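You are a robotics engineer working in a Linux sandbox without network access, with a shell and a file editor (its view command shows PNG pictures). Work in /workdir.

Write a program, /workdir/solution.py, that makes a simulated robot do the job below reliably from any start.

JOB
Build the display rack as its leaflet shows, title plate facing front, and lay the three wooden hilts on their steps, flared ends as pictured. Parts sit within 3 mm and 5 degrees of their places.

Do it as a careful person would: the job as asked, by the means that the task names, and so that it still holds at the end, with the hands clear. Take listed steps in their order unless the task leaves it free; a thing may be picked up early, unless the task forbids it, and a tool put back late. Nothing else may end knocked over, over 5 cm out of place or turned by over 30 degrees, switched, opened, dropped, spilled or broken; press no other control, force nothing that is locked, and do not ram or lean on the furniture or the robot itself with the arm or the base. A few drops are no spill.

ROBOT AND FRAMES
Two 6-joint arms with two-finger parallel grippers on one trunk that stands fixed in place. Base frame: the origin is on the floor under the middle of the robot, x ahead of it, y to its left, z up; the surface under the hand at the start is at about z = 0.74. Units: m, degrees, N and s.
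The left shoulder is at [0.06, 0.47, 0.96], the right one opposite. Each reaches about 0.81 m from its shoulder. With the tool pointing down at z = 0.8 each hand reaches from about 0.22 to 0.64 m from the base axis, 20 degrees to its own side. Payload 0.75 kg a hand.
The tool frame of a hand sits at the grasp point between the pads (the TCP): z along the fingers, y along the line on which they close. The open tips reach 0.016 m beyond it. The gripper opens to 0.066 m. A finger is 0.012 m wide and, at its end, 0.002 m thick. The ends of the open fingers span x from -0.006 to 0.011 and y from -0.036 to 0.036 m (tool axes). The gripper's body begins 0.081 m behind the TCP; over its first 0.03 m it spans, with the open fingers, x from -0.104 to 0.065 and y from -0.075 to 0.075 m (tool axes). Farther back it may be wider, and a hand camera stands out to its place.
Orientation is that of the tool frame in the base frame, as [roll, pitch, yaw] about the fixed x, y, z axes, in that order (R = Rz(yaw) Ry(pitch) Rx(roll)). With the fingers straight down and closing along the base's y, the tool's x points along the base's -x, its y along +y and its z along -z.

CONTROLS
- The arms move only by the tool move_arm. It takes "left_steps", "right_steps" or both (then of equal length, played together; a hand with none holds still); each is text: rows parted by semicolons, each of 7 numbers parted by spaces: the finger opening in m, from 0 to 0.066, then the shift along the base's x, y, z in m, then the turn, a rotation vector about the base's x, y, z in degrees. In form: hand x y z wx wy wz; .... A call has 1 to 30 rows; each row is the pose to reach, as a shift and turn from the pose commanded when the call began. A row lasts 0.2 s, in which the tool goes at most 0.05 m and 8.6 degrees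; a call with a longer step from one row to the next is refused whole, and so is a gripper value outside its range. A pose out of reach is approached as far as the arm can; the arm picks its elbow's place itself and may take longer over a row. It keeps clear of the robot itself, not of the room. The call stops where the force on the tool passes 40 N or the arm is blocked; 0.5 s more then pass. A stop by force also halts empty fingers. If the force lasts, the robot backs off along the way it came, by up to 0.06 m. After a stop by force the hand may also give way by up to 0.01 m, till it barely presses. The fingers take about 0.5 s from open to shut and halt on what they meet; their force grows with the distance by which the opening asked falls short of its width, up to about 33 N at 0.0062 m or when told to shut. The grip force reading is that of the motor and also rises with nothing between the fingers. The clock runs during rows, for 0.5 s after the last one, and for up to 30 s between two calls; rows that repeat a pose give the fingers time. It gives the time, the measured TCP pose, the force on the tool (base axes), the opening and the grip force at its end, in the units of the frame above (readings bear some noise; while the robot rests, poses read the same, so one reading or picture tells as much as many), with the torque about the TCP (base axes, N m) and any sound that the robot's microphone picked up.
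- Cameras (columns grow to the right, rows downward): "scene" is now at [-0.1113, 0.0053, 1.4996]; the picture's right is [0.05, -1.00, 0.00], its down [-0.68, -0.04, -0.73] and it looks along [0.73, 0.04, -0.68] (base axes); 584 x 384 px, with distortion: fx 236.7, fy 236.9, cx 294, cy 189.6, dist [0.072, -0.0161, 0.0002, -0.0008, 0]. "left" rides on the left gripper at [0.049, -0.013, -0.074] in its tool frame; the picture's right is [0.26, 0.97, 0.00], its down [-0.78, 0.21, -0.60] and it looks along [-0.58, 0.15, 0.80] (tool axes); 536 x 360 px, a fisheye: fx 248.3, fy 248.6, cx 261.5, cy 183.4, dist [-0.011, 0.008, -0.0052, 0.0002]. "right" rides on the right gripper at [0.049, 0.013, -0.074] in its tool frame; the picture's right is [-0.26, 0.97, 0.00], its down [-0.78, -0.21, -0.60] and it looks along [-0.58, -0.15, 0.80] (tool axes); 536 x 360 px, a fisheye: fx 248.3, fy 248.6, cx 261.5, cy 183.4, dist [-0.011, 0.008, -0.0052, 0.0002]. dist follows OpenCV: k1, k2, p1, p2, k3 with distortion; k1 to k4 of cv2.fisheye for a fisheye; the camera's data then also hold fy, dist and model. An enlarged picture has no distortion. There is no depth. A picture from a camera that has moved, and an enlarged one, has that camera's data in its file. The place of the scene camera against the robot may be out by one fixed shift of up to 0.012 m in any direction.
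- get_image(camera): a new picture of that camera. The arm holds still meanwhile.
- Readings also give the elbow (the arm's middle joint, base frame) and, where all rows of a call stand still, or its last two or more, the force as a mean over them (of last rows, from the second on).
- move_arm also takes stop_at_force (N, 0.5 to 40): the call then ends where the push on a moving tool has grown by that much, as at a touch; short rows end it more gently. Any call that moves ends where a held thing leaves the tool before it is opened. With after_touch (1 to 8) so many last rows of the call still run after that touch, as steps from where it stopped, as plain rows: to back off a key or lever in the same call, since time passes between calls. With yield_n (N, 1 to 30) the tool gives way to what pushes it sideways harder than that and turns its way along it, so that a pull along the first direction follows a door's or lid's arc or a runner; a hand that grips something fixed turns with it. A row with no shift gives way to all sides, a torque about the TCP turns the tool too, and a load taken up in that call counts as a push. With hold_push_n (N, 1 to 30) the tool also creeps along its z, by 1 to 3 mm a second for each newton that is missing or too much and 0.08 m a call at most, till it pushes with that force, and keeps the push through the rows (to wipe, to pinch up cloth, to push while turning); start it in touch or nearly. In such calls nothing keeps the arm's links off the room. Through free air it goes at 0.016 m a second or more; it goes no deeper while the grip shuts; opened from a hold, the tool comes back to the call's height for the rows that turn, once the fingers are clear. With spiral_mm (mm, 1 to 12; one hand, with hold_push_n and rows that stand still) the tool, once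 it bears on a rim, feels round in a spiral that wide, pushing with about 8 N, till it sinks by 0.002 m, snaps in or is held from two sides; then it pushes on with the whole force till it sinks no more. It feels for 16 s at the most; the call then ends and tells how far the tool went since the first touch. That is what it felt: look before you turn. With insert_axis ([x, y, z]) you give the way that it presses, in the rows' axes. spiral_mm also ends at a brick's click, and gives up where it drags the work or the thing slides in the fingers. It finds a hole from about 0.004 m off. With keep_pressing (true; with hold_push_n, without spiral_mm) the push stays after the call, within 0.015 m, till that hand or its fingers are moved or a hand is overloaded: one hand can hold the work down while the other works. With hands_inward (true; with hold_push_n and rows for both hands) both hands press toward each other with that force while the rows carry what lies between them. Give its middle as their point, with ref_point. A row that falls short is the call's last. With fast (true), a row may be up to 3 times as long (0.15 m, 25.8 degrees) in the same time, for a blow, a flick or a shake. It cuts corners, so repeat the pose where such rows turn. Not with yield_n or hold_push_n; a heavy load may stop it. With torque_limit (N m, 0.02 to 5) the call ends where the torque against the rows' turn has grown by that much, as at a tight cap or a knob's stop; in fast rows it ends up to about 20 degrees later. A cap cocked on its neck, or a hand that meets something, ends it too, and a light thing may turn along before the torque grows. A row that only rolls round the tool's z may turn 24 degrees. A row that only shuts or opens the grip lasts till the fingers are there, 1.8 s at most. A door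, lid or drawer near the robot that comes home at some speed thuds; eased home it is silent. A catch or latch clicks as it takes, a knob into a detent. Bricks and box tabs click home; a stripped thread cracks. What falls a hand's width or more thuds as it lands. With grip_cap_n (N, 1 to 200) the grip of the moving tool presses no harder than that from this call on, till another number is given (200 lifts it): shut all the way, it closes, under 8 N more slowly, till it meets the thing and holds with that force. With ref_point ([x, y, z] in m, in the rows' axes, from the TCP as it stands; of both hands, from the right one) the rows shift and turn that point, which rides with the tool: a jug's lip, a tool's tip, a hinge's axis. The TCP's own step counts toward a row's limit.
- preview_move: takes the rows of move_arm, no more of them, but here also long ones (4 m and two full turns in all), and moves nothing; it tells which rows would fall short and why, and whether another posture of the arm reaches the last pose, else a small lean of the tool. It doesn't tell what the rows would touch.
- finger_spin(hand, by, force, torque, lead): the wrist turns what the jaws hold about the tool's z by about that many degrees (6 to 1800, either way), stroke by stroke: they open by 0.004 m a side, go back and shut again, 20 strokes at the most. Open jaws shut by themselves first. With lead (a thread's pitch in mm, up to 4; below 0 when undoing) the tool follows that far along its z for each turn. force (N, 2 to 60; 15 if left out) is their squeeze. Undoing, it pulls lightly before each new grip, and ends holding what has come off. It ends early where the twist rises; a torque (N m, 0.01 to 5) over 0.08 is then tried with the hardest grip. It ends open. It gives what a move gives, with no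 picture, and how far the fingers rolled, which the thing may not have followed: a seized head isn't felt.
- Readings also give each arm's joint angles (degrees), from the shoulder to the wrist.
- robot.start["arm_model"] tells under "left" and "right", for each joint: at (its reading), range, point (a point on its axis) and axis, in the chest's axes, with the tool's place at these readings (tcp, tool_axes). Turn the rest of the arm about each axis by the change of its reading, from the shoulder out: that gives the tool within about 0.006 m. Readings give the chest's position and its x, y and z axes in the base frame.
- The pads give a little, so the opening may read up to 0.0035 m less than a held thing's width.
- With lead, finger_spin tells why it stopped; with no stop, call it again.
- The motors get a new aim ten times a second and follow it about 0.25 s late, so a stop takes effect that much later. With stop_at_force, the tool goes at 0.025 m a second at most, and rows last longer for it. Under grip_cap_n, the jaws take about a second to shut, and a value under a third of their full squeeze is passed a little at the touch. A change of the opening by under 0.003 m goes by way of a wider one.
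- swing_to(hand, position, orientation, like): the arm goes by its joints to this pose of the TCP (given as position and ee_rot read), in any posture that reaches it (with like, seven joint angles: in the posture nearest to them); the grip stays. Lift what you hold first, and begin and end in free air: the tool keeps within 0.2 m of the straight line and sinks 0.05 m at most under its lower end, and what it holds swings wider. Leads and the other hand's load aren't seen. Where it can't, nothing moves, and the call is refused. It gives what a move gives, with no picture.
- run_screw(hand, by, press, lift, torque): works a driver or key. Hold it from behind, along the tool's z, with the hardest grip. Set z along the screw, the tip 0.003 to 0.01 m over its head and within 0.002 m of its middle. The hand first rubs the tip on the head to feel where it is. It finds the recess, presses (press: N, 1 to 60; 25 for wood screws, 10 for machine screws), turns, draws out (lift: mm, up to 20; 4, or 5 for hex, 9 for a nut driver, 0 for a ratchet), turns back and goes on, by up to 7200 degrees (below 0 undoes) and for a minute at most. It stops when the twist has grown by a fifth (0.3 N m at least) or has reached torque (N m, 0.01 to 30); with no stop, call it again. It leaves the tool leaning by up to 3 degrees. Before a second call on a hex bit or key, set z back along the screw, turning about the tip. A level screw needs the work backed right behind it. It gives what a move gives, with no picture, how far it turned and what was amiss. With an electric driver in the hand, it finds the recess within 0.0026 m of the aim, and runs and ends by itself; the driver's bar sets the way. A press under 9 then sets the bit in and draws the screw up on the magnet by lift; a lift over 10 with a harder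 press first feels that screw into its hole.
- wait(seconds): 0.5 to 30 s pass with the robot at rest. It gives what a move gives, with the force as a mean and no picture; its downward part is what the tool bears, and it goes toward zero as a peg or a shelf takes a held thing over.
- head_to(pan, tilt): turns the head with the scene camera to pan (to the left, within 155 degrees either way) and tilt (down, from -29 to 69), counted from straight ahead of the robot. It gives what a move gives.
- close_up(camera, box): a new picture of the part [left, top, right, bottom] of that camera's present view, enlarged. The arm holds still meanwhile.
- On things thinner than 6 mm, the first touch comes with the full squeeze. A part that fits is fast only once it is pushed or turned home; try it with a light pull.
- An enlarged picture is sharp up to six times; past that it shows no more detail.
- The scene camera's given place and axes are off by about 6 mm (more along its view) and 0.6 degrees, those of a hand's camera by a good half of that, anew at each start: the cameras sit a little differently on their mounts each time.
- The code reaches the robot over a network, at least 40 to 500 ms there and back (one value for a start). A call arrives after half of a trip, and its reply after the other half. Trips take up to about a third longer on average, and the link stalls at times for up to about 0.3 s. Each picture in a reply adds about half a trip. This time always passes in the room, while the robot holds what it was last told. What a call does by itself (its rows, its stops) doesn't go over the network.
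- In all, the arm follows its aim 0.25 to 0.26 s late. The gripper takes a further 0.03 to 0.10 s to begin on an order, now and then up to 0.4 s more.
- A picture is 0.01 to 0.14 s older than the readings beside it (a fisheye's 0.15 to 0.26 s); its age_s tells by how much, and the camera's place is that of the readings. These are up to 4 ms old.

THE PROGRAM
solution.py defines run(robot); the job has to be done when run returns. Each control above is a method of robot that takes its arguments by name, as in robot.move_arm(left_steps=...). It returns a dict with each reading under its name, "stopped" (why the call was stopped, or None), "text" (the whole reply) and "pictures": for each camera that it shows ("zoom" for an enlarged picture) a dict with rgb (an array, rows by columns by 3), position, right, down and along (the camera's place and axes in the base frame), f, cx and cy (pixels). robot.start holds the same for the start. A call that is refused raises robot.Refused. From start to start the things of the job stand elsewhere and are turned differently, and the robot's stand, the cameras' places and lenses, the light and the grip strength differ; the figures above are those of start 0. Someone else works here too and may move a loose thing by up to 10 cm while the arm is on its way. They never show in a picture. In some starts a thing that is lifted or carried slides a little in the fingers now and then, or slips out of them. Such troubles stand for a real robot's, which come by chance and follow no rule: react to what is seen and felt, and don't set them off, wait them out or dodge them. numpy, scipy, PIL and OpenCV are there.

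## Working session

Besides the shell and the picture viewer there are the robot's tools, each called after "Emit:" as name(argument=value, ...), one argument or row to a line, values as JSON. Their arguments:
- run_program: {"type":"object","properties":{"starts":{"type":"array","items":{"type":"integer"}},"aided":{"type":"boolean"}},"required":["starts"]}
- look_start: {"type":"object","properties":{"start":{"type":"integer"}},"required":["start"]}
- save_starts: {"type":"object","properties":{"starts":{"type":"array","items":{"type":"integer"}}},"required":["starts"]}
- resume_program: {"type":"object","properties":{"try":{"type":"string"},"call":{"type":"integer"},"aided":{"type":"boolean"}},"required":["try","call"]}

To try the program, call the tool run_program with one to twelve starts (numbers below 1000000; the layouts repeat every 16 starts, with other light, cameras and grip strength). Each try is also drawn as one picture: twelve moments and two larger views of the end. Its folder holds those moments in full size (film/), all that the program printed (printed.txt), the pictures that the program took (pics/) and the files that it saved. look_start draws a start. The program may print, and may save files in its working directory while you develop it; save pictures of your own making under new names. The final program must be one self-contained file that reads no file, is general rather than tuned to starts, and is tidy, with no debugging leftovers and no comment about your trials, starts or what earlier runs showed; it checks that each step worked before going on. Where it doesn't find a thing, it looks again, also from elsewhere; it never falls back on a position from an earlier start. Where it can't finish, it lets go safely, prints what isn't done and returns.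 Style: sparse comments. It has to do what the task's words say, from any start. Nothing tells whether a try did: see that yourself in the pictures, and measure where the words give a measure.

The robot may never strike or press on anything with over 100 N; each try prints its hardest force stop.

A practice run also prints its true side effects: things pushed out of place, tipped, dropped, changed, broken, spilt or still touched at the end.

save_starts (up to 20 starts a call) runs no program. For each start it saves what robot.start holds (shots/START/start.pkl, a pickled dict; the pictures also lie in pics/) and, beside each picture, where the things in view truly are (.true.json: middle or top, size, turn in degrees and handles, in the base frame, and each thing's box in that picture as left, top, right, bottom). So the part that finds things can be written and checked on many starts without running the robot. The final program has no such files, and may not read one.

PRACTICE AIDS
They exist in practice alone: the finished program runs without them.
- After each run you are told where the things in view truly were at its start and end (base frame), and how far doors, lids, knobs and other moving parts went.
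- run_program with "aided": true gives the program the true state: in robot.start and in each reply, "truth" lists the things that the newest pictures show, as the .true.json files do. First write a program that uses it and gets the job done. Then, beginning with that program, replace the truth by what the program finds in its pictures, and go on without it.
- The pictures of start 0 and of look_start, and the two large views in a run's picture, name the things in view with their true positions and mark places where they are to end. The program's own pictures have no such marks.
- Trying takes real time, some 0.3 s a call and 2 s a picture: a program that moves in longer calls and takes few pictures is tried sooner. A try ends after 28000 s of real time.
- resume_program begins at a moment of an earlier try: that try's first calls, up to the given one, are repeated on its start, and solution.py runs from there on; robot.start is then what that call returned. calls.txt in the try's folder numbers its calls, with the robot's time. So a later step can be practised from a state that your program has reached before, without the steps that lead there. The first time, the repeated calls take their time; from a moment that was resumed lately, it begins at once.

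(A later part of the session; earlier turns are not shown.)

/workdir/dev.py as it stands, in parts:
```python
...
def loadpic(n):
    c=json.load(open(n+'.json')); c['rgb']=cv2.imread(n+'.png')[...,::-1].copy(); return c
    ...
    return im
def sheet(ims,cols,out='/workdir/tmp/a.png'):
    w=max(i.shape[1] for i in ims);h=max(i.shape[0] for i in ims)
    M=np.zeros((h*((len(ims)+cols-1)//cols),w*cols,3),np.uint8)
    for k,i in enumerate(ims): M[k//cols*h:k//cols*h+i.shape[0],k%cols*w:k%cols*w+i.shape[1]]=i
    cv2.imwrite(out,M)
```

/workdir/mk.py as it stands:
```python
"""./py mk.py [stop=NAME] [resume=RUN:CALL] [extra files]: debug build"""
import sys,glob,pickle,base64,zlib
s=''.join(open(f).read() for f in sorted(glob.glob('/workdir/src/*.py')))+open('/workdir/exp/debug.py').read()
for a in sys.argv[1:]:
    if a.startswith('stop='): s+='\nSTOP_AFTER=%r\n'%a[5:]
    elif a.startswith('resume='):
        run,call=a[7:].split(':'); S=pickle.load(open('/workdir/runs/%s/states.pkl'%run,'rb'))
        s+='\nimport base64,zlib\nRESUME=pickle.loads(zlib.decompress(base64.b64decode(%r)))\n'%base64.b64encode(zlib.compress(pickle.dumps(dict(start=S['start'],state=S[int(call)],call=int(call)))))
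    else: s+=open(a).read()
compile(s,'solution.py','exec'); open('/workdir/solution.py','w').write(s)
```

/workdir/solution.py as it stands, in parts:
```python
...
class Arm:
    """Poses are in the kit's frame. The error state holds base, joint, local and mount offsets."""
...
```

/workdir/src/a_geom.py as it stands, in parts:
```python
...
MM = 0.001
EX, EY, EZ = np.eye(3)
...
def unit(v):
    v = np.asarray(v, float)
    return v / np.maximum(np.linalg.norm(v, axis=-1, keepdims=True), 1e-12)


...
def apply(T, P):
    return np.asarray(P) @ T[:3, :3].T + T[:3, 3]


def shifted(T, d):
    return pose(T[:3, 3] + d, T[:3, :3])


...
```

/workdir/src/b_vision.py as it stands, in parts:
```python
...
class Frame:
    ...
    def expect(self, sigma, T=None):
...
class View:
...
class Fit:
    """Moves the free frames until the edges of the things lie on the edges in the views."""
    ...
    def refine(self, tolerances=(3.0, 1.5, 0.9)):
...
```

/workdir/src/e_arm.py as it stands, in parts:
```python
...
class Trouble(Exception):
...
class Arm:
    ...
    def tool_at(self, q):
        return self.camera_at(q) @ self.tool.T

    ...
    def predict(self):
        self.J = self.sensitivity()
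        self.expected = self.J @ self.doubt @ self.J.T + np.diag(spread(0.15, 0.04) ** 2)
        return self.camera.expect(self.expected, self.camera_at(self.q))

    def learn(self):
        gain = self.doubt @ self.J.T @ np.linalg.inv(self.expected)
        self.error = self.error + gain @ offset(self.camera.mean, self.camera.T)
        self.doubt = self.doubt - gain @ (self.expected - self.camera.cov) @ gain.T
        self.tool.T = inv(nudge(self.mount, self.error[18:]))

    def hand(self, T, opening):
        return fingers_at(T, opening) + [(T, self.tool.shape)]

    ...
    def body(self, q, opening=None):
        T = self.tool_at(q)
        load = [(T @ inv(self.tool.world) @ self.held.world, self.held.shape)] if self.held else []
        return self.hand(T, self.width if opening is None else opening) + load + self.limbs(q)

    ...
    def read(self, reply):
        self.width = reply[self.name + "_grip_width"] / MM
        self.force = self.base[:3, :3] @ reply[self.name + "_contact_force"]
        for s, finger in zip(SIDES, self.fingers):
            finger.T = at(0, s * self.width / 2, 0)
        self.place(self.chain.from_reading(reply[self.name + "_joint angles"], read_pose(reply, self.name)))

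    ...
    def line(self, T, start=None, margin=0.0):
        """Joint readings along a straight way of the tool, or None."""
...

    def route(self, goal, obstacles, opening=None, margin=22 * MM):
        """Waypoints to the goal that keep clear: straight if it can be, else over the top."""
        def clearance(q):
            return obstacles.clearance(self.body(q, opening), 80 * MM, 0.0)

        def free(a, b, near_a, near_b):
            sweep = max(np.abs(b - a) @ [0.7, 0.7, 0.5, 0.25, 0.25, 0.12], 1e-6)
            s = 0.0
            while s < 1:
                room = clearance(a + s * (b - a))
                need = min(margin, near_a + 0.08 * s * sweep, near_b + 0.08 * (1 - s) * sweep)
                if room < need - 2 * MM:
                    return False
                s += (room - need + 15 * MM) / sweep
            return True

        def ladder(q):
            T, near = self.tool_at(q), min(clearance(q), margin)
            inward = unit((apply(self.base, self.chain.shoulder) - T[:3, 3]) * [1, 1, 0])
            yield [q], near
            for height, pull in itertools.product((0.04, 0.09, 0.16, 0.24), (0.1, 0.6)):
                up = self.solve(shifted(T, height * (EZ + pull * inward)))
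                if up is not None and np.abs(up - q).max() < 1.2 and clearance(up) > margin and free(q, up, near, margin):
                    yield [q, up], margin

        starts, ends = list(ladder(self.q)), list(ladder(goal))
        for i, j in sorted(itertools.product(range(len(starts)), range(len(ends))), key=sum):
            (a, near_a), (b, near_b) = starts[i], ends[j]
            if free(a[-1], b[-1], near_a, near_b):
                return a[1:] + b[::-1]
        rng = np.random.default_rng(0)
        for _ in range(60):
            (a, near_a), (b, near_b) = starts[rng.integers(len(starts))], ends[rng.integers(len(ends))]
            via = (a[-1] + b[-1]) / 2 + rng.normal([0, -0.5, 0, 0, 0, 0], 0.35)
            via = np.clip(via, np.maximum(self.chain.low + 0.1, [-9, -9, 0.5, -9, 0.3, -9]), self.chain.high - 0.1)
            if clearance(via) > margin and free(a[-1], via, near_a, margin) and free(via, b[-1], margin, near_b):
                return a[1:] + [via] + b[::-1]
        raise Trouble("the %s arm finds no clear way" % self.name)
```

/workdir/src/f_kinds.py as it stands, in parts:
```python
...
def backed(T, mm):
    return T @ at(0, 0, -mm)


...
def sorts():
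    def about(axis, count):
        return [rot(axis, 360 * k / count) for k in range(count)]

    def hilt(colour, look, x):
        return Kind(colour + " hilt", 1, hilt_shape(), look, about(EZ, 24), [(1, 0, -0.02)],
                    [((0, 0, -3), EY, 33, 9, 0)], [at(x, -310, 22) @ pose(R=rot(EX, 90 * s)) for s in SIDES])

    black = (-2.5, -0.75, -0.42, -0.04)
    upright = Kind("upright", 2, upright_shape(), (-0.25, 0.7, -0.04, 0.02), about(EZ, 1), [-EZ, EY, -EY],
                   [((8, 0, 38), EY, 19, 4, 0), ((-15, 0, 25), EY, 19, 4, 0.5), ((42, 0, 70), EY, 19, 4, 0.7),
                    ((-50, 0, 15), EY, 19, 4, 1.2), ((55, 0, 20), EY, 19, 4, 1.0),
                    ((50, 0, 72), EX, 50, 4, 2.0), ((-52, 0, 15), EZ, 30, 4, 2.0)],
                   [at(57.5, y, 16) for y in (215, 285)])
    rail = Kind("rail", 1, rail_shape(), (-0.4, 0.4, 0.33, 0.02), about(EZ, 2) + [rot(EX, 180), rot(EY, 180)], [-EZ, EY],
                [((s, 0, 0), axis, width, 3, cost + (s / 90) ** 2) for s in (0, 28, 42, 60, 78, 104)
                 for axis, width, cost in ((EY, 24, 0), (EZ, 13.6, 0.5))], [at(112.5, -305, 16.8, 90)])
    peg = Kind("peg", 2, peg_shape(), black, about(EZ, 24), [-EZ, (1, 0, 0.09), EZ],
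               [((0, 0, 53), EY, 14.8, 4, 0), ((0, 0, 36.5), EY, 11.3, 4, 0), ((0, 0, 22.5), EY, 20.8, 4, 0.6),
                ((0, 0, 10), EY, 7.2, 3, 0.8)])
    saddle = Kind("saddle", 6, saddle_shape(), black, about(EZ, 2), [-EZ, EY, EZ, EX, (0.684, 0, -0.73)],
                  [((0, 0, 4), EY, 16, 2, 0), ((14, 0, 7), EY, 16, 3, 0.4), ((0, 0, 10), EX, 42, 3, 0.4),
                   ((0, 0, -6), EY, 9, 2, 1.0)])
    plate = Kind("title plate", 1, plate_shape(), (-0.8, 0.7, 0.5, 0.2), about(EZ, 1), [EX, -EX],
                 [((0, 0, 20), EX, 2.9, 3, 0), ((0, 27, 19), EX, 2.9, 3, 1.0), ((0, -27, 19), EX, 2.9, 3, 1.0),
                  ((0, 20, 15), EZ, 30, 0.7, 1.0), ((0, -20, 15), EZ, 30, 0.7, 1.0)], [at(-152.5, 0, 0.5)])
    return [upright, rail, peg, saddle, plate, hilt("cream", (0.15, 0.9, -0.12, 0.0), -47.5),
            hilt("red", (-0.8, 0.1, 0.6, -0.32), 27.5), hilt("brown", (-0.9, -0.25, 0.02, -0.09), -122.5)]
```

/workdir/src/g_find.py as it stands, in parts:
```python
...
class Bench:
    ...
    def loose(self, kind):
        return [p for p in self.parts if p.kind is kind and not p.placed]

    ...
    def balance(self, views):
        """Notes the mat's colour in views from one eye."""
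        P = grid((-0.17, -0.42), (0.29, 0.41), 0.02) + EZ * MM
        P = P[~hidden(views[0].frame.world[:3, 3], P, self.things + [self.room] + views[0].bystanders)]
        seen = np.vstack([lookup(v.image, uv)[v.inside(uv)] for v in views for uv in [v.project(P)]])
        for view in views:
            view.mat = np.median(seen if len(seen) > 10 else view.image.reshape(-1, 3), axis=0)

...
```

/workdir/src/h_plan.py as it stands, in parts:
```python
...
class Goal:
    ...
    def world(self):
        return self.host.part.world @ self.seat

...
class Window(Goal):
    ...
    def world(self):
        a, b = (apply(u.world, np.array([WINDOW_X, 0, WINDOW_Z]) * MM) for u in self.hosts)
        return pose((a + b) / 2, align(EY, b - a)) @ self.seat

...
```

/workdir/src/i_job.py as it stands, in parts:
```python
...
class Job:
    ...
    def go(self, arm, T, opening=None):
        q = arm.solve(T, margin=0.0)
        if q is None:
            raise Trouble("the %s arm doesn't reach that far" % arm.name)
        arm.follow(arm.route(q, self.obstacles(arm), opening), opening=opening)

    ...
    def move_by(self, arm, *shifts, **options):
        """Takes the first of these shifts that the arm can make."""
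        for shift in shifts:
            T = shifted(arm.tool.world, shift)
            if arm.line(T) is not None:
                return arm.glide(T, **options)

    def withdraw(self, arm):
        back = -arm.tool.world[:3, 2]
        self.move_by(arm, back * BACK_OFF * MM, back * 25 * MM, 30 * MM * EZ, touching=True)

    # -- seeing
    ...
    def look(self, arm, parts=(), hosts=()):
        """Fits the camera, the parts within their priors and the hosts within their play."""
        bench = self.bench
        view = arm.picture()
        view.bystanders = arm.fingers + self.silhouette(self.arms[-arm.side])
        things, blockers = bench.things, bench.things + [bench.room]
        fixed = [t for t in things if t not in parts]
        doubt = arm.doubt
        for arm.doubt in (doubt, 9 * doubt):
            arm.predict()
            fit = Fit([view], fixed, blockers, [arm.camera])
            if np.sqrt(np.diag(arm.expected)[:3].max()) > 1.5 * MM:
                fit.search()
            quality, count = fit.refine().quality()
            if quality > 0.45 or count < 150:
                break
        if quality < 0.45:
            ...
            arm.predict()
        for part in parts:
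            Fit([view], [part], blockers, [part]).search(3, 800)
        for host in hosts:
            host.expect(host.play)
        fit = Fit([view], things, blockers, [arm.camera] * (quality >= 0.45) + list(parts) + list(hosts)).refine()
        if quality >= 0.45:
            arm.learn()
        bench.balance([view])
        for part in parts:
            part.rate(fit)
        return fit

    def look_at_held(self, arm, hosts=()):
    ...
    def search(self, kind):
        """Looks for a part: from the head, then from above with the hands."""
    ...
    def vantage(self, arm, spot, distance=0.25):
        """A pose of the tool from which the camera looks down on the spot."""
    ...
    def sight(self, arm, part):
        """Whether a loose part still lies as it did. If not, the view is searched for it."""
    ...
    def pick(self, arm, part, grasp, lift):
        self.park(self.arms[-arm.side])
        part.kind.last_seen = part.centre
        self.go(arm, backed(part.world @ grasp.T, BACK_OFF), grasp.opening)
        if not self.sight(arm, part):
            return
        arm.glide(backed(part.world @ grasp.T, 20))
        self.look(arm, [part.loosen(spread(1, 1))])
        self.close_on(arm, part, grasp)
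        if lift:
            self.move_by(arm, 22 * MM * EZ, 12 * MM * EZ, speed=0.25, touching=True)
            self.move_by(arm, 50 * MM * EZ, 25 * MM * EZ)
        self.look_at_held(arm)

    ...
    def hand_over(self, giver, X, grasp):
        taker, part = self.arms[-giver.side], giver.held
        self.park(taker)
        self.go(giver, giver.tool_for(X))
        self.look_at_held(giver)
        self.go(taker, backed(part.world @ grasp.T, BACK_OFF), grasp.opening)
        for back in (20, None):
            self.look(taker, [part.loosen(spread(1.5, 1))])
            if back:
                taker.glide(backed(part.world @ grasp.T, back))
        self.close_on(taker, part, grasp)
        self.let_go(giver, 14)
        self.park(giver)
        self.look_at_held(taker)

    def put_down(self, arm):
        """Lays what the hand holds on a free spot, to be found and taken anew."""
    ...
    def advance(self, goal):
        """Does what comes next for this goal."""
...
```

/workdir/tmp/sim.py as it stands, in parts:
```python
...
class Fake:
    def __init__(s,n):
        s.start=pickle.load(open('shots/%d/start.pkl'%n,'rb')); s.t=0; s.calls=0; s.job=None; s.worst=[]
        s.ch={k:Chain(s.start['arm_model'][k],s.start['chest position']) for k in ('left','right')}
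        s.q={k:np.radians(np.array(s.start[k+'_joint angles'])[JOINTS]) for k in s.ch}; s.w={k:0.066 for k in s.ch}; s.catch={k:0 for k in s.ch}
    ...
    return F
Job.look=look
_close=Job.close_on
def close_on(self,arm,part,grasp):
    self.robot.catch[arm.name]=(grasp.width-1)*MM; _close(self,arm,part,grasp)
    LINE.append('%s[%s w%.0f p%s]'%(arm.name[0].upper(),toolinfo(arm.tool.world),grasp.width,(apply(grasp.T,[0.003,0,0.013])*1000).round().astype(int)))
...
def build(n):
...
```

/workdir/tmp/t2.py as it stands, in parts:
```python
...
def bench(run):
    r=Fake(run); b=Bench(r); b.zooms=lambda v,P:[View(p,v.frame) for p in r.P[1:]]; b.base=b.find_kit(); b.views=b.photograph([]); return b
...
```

```bash
cd /workdir && python3 - <<'E'
p='src/e_arm.py'; s=open(p).read()
a=s.index('    def route(self')
s=s[:a]+'''    def route(self, goal, obstacles, opening=None, margin=22 * MM):
        """Waypoints to the goal that keep clear: straight out of tight places, and over the top if need be."""
        def clearance(q):
            return obstacles.clearance(self.body(q, opening), 80 * MM, -6 * MM)

        def free(a, b):
            sweep, s = max(np.abs(b - a) @ [0.7, 0.7, 0.5, 0.25, 0.25, 0.12], 1e-6), 0.0
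            while s < 1:
                room = clearance(a + s * (b - a))
                if room < need:
                    return False
                s += (room - need + 15 * MM) / sweep
            return True

        def exits(q):
            T, near = self.tool_at(q), clearance(q)
            inward = unit((apply(self.base, self.chain.shoulder) - T[:3, 3]) * [1, 1, 0])
            found = [([q], near)]
            for length, way in itertools.product((0.04, 0.09, 0.16, 0.24), (EZ, -T[:3, 2], unit(EZ + inward))):
                path = self.line(shifted(T, length * way), T)
                if path is not None and np.abs(path[-1] - q).max() < 1.2:
                    rooms = [clearance(p) for p in path[::2] + path[-1:]]
                    if min(rooms) > min(near, margin) - 2.5 * MM:
                        found.append(([q] + path, rooms[-1]))
            return found

        starts, ends = exits(self.q), exits(goal)
        rng = np.random.default_rng(0)
        for need in (margin, margin / 2, margin / 5):
            pairs = [(a, b) for (a, room_a), (b, room_b) in itertools.product(starts, ends) if min(room_a, room_b) > need]
            for a, b in sorted(pairs, key=lambda p: len(p[0]) + len(p[1]))[:40]:
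                if free(a[-1], b[-1]):
                    return a[1:] + b[::-1]
            for _ in range(60 if pairs else 0):
                a, b = pairs[rng.integers(len(pairs))]
                via = (a[-1] + b[-1]) / 2 + rng.normal([0, -0.5, 0, 0, 0, 0], 0.35)
                via = np.clip(via, np.maximum(self.chain.low + 0.1, [-9, -9, 0.5, -9, 0.3, -9]), self.chain.high - 0.1)
                if clearance(via) > need and free(a[-1], via) and free(via, b[-1]):
                    return a[1:] + [via] + b[::-1]
        raise Trouble("the %s arm finds no clear way" % self.name)
'''
open(p,'w').write(s)
p='src/i_job.py'; s=open(p).read()
s=s.replace("""    def withdraw(self, arm):
        back = -arm.tool.world[:3, 2]
        self.move_by(arm, back * BACK_OFF * MM, back * 25 * MM, 30 * MM * EZ, touching=True)
""","""    def stand_off(self, arm, T, opening):
        \"\"\"A pose behind a grasp from which the hand can look before it is near anything.\"\"\"
        obstacles, poses = self.obstacles(arm), [backed(T, mm) for mm in (BACK_OFF, 60, 80, 100, 30)]
        poses = [P for P in poses if arm.line(P, T) is not None] or [T]
        return max(poses, key=lambda P: obstacles.clearance(arm.hand(P, opening), 15 * MM))

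    def withdraw(self, arm):
        back = -arm.tool.world[:3, 2]
        self.move_by(arm, back * BACK_OFF * MM, back * 25 * MM, 30 * MM * EZ, touching=True)
""")
s=s.replace("self.go(arm, backed(part.world @ grasp.T, BACK_OFF), grasp.opening)","self.go(arm, self.stand_off(arm, part.world @ grasp.T, grasp.opening), grasp.opening)")
s=s.replace("self.go(taker, backed(part.world @ grasp.T, BACK_OFF), grasp.opening)","self.go(taker, self.stand_off(taker, part.world @ grasp.T, grasp.opening), grasp.opening)")
open(p,'w').write(s)
p='src/f_kinds.py'; s=open(p).read()
s=s.replace("""[((8, 0, 38), EY, 19, 4, 0), ((-15, 0, 25), EY, 19, 4, 0.5), ((42, 0, 70), EY, 19, 4, 0.7),
                    ((-50, 0, 15), EY, 19, 4, 1.2), ((55, 0, 20), EY, 19, 4, 1.0),
                    ((50, 0, 72), EX, 50, 4, 2.0), ((-52, 0, 15), EZ, 30, 4, 2.0)]""","""[((8, 0, 38), EY, 19, 4, 0), ((-15, 0, 25), EY, 19, 4, 0.8), ((42, 0, 70), EY, 19, 4, 1.2),
                    ((-50, 0, 15), EY, 19, 4, 3.0), ((55, 0, 20), EY, 19, 4, 2.0),
                    ((50, 0, 72), EX, 50, 4, 3.0), ((-52, 0, 15), EZ, 30, 4, 3.0)]""")
open(p,'w').write(s)
p='tmp/sim.py'; s=open(p).read()
s=s.replace("Job.look=look\n","Job.look=look\ndef search(s,k): raise Trouble('lost')\nJob.search=search\n").replace("s.job=None;","s.looks=0;")
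open(p,'w').write(s)
E
(./py tmp/sim.py 0 2 3 4 5 6 7 8 > tmp/o1.txt 2>&1 &); ./py tmp/sim.py 10 11 12 13 14 15 9 > tmp/o2.txt 2>&1; cat tmp/o1.txt tmp/o2.txt | grep  "==\|FAIL\|: \|sim\|!!\|Error" | uniq -c | cut -c1-230
```

```text
      1 == layout 0
      1 sim 669.9000000000008 calls 331 looks 117
      1 == layout 2
      1 sim 845.9000000000013 calls 380 looks 129
      1 == layout 3
      1 sim 832.5000000000014 calls 379 looks 129
      1 == layout 4
      1 sim 847.5000000000016 calls 378 looks 129
      1 == layout 5
      1 sim 770.9000000000009 calls 355 looks 121
      1 == layout 6
      1 sim 654.5000000000005 calls 327 looks 117
      1 == layout 7
      1 == layout 10
      1 sim 715.9000000000008 calls 337 looks 117
      1 == layout 11
      1 sim 788.700000000001 calls 362 looks 125
      1 == layout 12
      1 sim 891.5000000000015 calls 394 looks 133
      1 == layout 13
      1 sim 755.3000000000008 calls 350 looks 121
      1 == layout 14
      1 sim 795.3000000000011 calls 373 looks 129
      1 == layout 15
      7 left saddle of step 1: no grasp takes the saddle to its place
      1 FAILED the left saddle of step 1 isn't in place []
      1 sim 608.6000000000005 calls 273 looks 94
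      1 == layout 9
      7 rail: no grasp takes the rail to its place
      1 FAILED the rail isn't in place []
      1 sim 131.00000000000003 calls 57 looks 18
```

```bash
cd /workdir && ./py mk.py "stop=rail"
```

```text
(no output)
```

Emit:
run_program(
  starts=[33,36,38,32],
)

```text
start 33: the program ran to its end; ended at 49 s after 14 calls; force stops 0; side effects: none; picture: runs/016_start33/film.png
truly, at the start (base frame, m): stepped upright middle [0.513, 0.225, 0.805], turned -90.0 degrees; stepped upright middle [0.513, 0.295, 0.805], turned -90.0 degrees; oak tie rail middle [0.615, -0.359, 0.759], turned -44.0 degrees; locking peg middle [0.66, 0.275, 0.782], turned -118.0 degrees; locking peg middle [0.614, 0.29, 0.782], turned -1.0 degrees; hilt saddle middle [0.351, 0.307, 0.767], turned 170.0 degrees; hilt saddle middle [0.307, 0.403, 0.767], turned 70.0 degrees; hilt saddle middle [0.449, 0.425, 0.767], turned -119.0 degrees; hilt saddle middle [0.654, 0.337, 0.767], turned 129.0 degrees; hilt saddle middle [0.302, 0.153, 0.767], turned 149.0 degrees; hilt saddle middle [0.532, 0.411, 0.767], turned -62.0 degrees; brass title plate middle [0.303, 0.01, 0.767], turned -90.0 degrees; cream wooden hilt middle [0.408, -0.3, 0.774], turned -90.0 degrees; red wooden hilt middle [0.483, -0.3, 0.774], turned -90.0 degrees; brown wooden hilt middle [0.333, -0.3, 0.774], turned -90.0 degrees; walnut plinth middle [0.455, 0.01, 0.761], turned -90.0 degrees
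truly, at the end (base frame, m): stepped upright middle [0.513, 0.225, 0.805], turned -90.0 degrees; stepped upright middle [0.513, 0.295, 0.805], turned -90.0 degrees; oak tie rail middle [0.615, -0.359, 0.759], turned -44.0 degrees; locking peg middle [0.66, 0.275, 0.782], turned -118.0 degrees; locking peg middle [0.614, 0.29, 0.782], turned -1.0 degrees; hilt saddle middle [0.351, 0.307, 0.767], turned 170.0 degrees; hilt saddle middle [0.307, 0.403, 0.767], turned 70.0 degrees; hilt saddle middle [0.449, 0.425, 0.767], turned -119.0 degrees; hilt saddle middle [0.654, 0.337, 0.767], turned 129.0 degrees; hilt saddle middle [0.302, 0.153, 0.767], turned 149.0 degrees; hilt saddle middle [0.532, 0.411, 0.767], turned -62.0 degrees; brass title plate middle [0.303, 0.01, 0.767], turned -90.0 degrees; cream wooden hilt middle [0.408, -0.3, 0.774], turned -90.0 degrees; red wooden hilt middle [0.483, -0.3, 0.774], turned -90.0 degrees; brown wooden hilt middle [0.333, -0.3, 0.774], turned -90.0 degrees; walnut plinth middle [0.455, 0.01, 0.761], turned -90.0 degrees
  ~~~~^^^^^^^
  File "solution.py", line 2086, in run
    job.work()
    ~~~~~~~~^^
  File "solution.py", line 2076, in work
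    self.get_bearings()
    ~~~~~~~~~~~~~~~~~^^
  File "solution.py", line 1801, in get_bearings
    view = self.look(arm).views[0]
           ~~~~~~~~~^^^^^
  File "solution.py", line 2118, in <lambda>
    old=getattr(cls,f.__name__); setattr(cls,f.__name__,lambda self,*a,**k:f(old,self,*a,**k))
                                                                           ~^^^^^^^^^^^^^^^^^
  File "solution.py", line 2123, in look
    fit=old(self,arm,parts,hosts); n=self.robot.n
  File "solution.py", line 1759, in look
    fit = Fit([view], things, blockers, [arm.camera] * (quality >= 0.45) + list(parts) + list(hosts)).refine()
                                        ~~~~~~~~~~~~~^~~~~~~~~~~~~~~~~~~
TypeError: can't multiply sequence by non-int of type 'numpy.bool'


calls 14 sim 49 real 157 cpu 43

start 36: the program ran to its end; ended at 52 s after 14 calls; force stops 0; side effects: none; picture: runs/016_start36/film.png
truly, at the start (base frame, m): stepped upright middle [0.513, 0.175, 0.805], turned -90.0 degrees; stepped upright middle [0.513, 0.245, 0.805], turned -90.0 degrees; oak tie rail middle [0.568, -0.345, 0.769], turned -90.0 degrees; locking peg middle [0.325, 0.379, 0.782], turned 43.0 degrees; locking peg middle [0.632, 0.33, 0.782], turned 30.0 degrees; hilt saddle middle [0.484, 0.364, 0.767], turned -87.0 degrees; hilt saddle middle [0.634, 0.274, 0.767], turned 172.0 degrees; hilt saddle middle [0.403, 0.326, 0.768], turned 27.0 degrees; hilt saddle middle [0.361, 0.298, 0.767], turned -5.0 degrees; hilt saddle middle [0.562, 0.357, 0.767], turned 73.0 degrees; hilt saddle middle [0.285, 0.043, 0.767], turned 178.0 degrees; brass title plate middle [0.303, -0.04, 0.767], turned -90.0 degrees; cream wooden hilt middle [0.408, -0.35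, 0.774], turned -90.0 degrees; red wooden hilt middle [0.483, -0.35, 0.774], turned -90.0 degrees; brown wooden hilt middle [0.333, -0.35, 0.774], turned -90.0 degrees; walnut plinth middle [0.455, -0.04, 0.761], turned -90.0 degrees
truly, at the end (base frame, m): stepped upright middle [0.513, 0.175, 0.805], turned -90.0 degrees; stepped upright middle [0.513, 0.245, 0.805], turned -90.0 degrees; oak tie rail middle [0.568, -0.345, 0.769], turned -90.0 degrees; locking peg middle [0.325, 0.379, 0.782], turned 43.0 degrees; locking peg middle [0.632, 0.33, 0.782], turned 30.0 degrees; hilt saddle middle [0.484, 0.364, 0.767], turned -87.0 degrees; hilt saddle middle [0.634, 0.274, 0.767], turned 172.0 degrees; hilt saddle middle [0.403, 0.326, 0.768], turned 27.0 degrees; hilt saddle middle [0.361, 0.298, 0.767], turned -5.0 degrees; hilt saddle middle [0.562, 0.357, 0.767], turned 73.0 degrees; hilt saddle middle [0.285, 0.043, 0.767], turned 178.0 degrees; brass title plate middle [0.303, -0.04, 0.767], turned -90.0 degrees; cream wooden hilt middle [0.408, -0.35, 0.774], turned -90.0 degrees; red wooden hilt middle [0.483, -0.35, 0.774], turned -90.0 degrees; brown wooden hilt middle [0.333, -0.35, 0.774], turned -90.0 degrees; walnut plinth middle [0.455, -0.04, 0.761], turned -90.0 degrees
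  ~~~~^^^^^^^
  File "solution.py", line 2086, in run
    job.work()
    ~~~~~~~~^^
  File "solution.py", line 2076, in work
    self.get_bearings()
    ~~~~~~~~~~~~~~~~~^^
  File "solution.py", line 1801, in get_bearings
    view = self.look(arm).views[0]
           ~~~~~~~~~^^^^^
  File "solution.py", line 2118, in <lambda>
    old=getattr(cls,f.__name__); setattr(cls,f.__name__,lambda self,*a,**k:f(old,self,*a,**k))
                                                                           ~^^^^^^^^^^^^^^^^^
  File "solution.py", line 2123, in look
    fit=old(self,arm,parts,hosts); n=self.robot.n
  File "solution.py", line 1759, in look
    fit = Fit([view], things, blockers, [arm.camera] * (quality >= 0.45) + list(parts) + list(hosts)).refine()
                                        ~~~~~~~~~~~~~^~~~~~~~~~~~~~~~~~~
TypeError: can't multiply sequence by non-int of type 'numpy.bool'


calls 14 sim 52 real 167 cpu 52

start 38: the program ran to its end; ended at 52 s after 14 calls; force stops 0; side effects: none; picture: runs/016_start38/film.png
truly, at the start (base frame, m): stepped upright middle [0.463, 0.275, 0.805], turned -90.0 degrees; stepped upright middle [0.463, 0.345, 0.805], turned -90.0 degrees; oak tie rail middle [0.518, -0.245, 0.769], turned -90.0 degrees; locking peg middle [0.575, 0.372, 0.782], turned -151.0 degrees; locking peg middle [0.481, 0.442, 0.782], turned 106.0 degrees; hilt saddle middle [0.244, 0.439, 0.767], turned -88.0 degrees; hilt saddle middle [0.418, 0.379, 0.767], turned 82.0 degrees; hilt saddle middle [0.329, 0.464, 0.767], turned 147.0 degrees; hilt saddle middle [0.445, 0.471, 0.767], turned 0.0 degrees; hilt saddle middle [0.271, 0.219, 0.767], turned -143.0 degrees; hilt saddle middle [0.232, 0.285, 0.768],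 turned 88.0 degrees; brass title plate middle [0.253, 0.06, 0.767], turned -90.0 degrees; cream wooden hilt middle [0.358, -0.25, 0.774], turned -90.0 degrees; red wooden hilt middle [0.433, -0.25, 0.774], turned -90.0 degrees; brown wooden hilt middle [0.283, -0.25, 0.774], turned -90.0 degrees; walnut plinth middle [0.406, 0.06, 0.761], turned -90.0 degrees
truly, at the end (base frame, m): stepped upright middle [0.463, 0.275, 0.805], turned -90.0 degrees; stepped upright middle [0.463, 0.345, 0.805], turned -90.0 degrees; oak tie rail middle [0.518, -0.245, 0.769], turned -90.0 degrees; locking peg middle [0.575, 0.372, 0.782], turned -151.0 degrees; locking peg middle [0.481, 0.442, 0.782], turned 106.0 degrees; hilt saddle middle [0.244, 0.439, 0.767], turned -88.0 degrees; hilt saddle middle [0.418, 0.379, 0.767], turned 82.0 degrees; hilt saddle middle [0.329, 0.464, 0.767], turned 147.0 degrees; hilt saddle middle [0.445, 0.471, 0.767], turned 0.0 degrees; hilt saddle middle [0.271, 0.219, 0.767], turned -143.0 degrees; hilt saddle middle [0.232, 0.285, 0.768], turned 88.0 degrees; brass title plate middle [0.253, 0.06, 0.767], turned -90.0 degrees; cream wooden hilt middle [0.358, -0.25, 0.774], turned -90.0 degrees; red wooden hilt middle [0.433, -0.25, 0.774], turned -90.0 degrees; brown wooden hilt middle [0.283, -0.25, 0.774], turned -90.0 degrees; walnut plinth middle [0.406, 0.06, 0.761], turned -90.0 degrees
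  ~~~~^^^^^^^
  File "solution.py", line 2086, in run
    job.work()
    ~~~~~~~~^^
  File "solution.py", line 2076, in work
    self.get_bearings()
    ~~~~~~~~~~~~~~~~~^^
  File "solution.py", line 1801, in get_bearings
    view = self.look(arm).views[0]
           ~~~~~~~~~^^^^^
  File "solution.py", line 2118, in <lambda>
    old=getattr(cls,f.__name__); setattr(cls,f.__name__,lambda self,*a,**k:f(old,self,*a,**k))
                                                                           ~^^^^^^^^^^^^^^^^^
  File "solution.py", line 2123, in look
    fit=old(self,arm,parts,hosts); n=self.robot.n
  File "solution.py", line 1759, in look
    fit = Fit([view], things, blockers, [arm.camera] * (quality >= 0.45) + list(parts) + list(hosts)).refine()
                                        ~~~~~~~~~~~~~^~~~~~~~~~~~~~~~~~~
TypeError: can't multiply sequence by non-int of type 'numpy.bool'


calls 14 sim 52 real 168 cpu 51

start 32: the program ran to its end; ended at 51 s after 14 calls; force stops 0; side effects: none; picture: runs/016_start32/film.png
truly, at the start (base frame, m): stepped upright middle [0.513, 0.275, 0.805], turned -90.0 degrees; stepped upright middle [0.513, 0.345, 0.805], turned -90.0 degrees; oak tie rail middle [0.606, -0.305, 0.759], turned -122.0 degrees; locking peg middle [0.337, 0.307, 0.782], turned -107.0 degrees; locking peg middle [0.39, 0.445, 0.782], turned -73.0 degrees; hilt saddle middle [0.284, 0.264, 0.768], turned 83.0 degrees; hilt saddle middle [0.292, 0.161, 0.767], turned -70.0 degrees; hilt saddle middle [0.45, 0.516, 0.754], turned 179.0 degrees; hilt saddle middle [0.649, 0.289, 0.767], turned -85.0 degrees; hilt saddle middle [0.569, 0.472, 0.767], turned 2.0 degrees; hilt saddle middle [0.5, 0.473, 0.767], turned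 60.0 degrees; brass title plate middle [0.303, 0.06, 0.767], turned -90.0 degrees; cream wooden hilt middle [0.408, -0.25, 0.774], turned -90.0 degrees; red wooden hilt middle [0.483, -0.25, 0.774], turned -90.0 degrees; brown wooden hilt middle [0.333, -0.25, 0.774], turned -90.0 degrees; walnut plinth middle [0.455, 0.06, 0.761], turned -90.0 degrees
truly, at the end (base frame, m): stepped upright middle [0.513, 0.275, 0.805], turned -90.0 degrees; stepped upright middle [0.513, 0.345, 0.805], turned -90.0 degrees; oak tie rail middle [0.606, -0.305, 0.759], turned -122.0 degrees; locking peg middle [0.337, 0.307, 0.782], turned -107.0 degrees; locking peg middle [0.39, 0.445, 0.782], turned -73.0 degrees; hilt saddle middle [0.284, 0.264, 0.768], turned 83.0 degrees; hilt saddle middle [0.292, 0.161, 0.767], turned -70.0 degrees; hilt saddle middle [0.45, 0.516, 0.754], turned 179.0 degrees; hilt saddle middle [0.649, 0.289, 0.767], turned -85.0 degrees; hilt saddle middle [0.569, 0.472, 0.767], turned 2.0 degrees; hilt saddle middle [0.5, 0.473, 0.767], turned 60.0 degrees; brass title plate middle [0.303, 0.06, 0.767], turned -90.0 degrees; cream wooden hilt middle [0.408, -0.25, 0.774], turned -90.0 degrees; red wooden hilt middle [0.483, -0.25, 0.774], turned -90.0 degrees; brown wooden hilt middle [0.333, -0.25, 0.774], turned -90.0 degrees; walnut plinth middle [0.455, 0.06, 0.761], turned -90.0 degrees
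  ~~~~^^^^^^^
  File "solution.py", line 2086, in run
    job.work()
    ~~~~~~~~^^
  File "solution.py", line 2076, in work
    self.get_bearings()
    ~~~~~~~~~~~~~~~~~^^
  File "solution.py", line 1801, in get_bearings
    view = self.look(arm).views[0]
           ~~~~~~~~~^^^^^
  File "solution.py", line 2118, in <lambda>
    old=getattr(cls,f.__name__); setattr(cls,f.__name__,lambda self,*a,**k:f(old,self,*a,**k))
                                                                           ~^^^^^^^^^^^^^^^^^
  File "solution.py", line 2123, in look
    fit=old(self,arm,parts,hosts); n=self.robot.n
  File "solution.py", line 1759, in look
    fit = Fit([view], things, blockers, [arm.camera] * (quality >= 0.45) + list(parts) + list(hosts)).refine()
                                        ~~~~~~~~~~~~~^~~~~~~~~~~~~~~~~~~
TypeError: can't multiply sequence by non-int of type 'numpy.bool'


calls 14 sim 50 real 160 cpu 47
```

```bash
cd /workdir && python3 - <<'E'
p='src/i_job.py'; s=open(p).read()
a=s.index("        doubt = arm.doubt\n"); b=s.index("        bench.balance([view])")
s=s[:a]+'''        doubt, located = arm.doubt, False
        for arm.doubt in (doubt, 9 * doubt):
            arm.predict()
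            fit = Fit([view], fixed, blockers, [arm.camera])
            if np.sqrt(np.diag(arm.expected)[:3].max()) > 1.5 * MM:
                fit.search()
            quality, count = fit.refine().quality()
            located = quality > 0.45
            if located or count < 150:
                break
        if not located:
            arm.doubt = doubt
            arm.predict()
        for part in parts:
            Fit([view], [part], blockers, [part]).search(3, 800)
        free = ([arm.camera] if located else []) + list(parts) + [host.expect(host.play) for host in hosts]
        fit = Fit([view], things, blockers, free).refine()
        if located:
            arm.learn()
'''+s[b:]
open(p,'w').write(s)
E
cat > tmp/s3.py <<'E'
"""runs the real look/sight/search code paths and the debug patches on stale pictures"""
import sys; sys.path.insert(0,'/workdir/tmp')
import dev; real=dev.Job.look; rsearch=dev.Job.search
import sim; from sim import *
sim.LINE=[]
j=build(1); arm=j.arms[1]
pic=loadpic('runs/013_start8/pics/'+sorted(os.path.basename(f)[:-5] for f in glob.glob('runs/013_start8/pics/*_left.json'))[3])
def picture(s): return View(pic,s.camera)
Arm.picture=picture
g=j.goals[0]; j.advance(g); Job.look=real
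t=time.time(); j.look_at_held(arm,g.hosts); print(arm.held.merit,time.time()-t)
p=j.bench.loose(j.bench.kinds[3])[0]
t=time.time(); print(j.sight(arm,p),time.time()-t)
Job.look=sim.look
j.put_down(arm); print(j.vantage(arm,np.array([0,0.4,0.])))
E
./py tmp/s3.py; ./py mk.py "stop=rail"; tail -n 3 tmp/o1.txt
```

```text
0.2542088138525443 5.103666067123413
False 9.317145586013794
[[ 0.26  0.97  0.    0.  ]
 [ 0.92 -0.25  0.29  0.4 ]
 [ 0.28 -0.07 -0.96  0.16]
 [ 0.    0.    0.    1.  ]]
red hilt          9.3s  34 R[tilt 30 az   90 camz -1.0 w33 p[ 5  0 -6]] -> tilt 33 az   66 camz -0.9 bend 0.75 wrist 0.76 room 11.8
brown hilt        8.8s  35 R[tilt 45 az   90 camz -1.0 w33 p[ 4  0 -7]] -> tilt 47 az   75 camz -0.9 bend 0.65 wrist 0.73 room 8.5
sim 750.900000000001 calls 358 looks 125
```

```bash
cd /workdir && ls && wc -l src/*.py && ls runs | tail -8
```

```text
build.py
bun.py
bundle.py
calib.pkl
cams.pkl
dev.py
errfit.py
errmodel.py
exp
explib.py
fitgeo.py
geo.json
mk.py
mont.py
pics
plot.py
py
rect0.py
runs
shots
solution.py
src
start0
tmp
  294 src/a_geom.py
  291 src/b_vision.py
   78 src/c_kin.py
  134 src/d_parts.py
  272 src/e_arm.py
  110 src/f_kinds.py
  230 src/g_find.py
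  274 src/h_plan.py
  406 src/i_job.py
 2089 total
015_start27
015_start28
015_start30
015_start31
016_start32
016_start33
016_start36
016_start38
```

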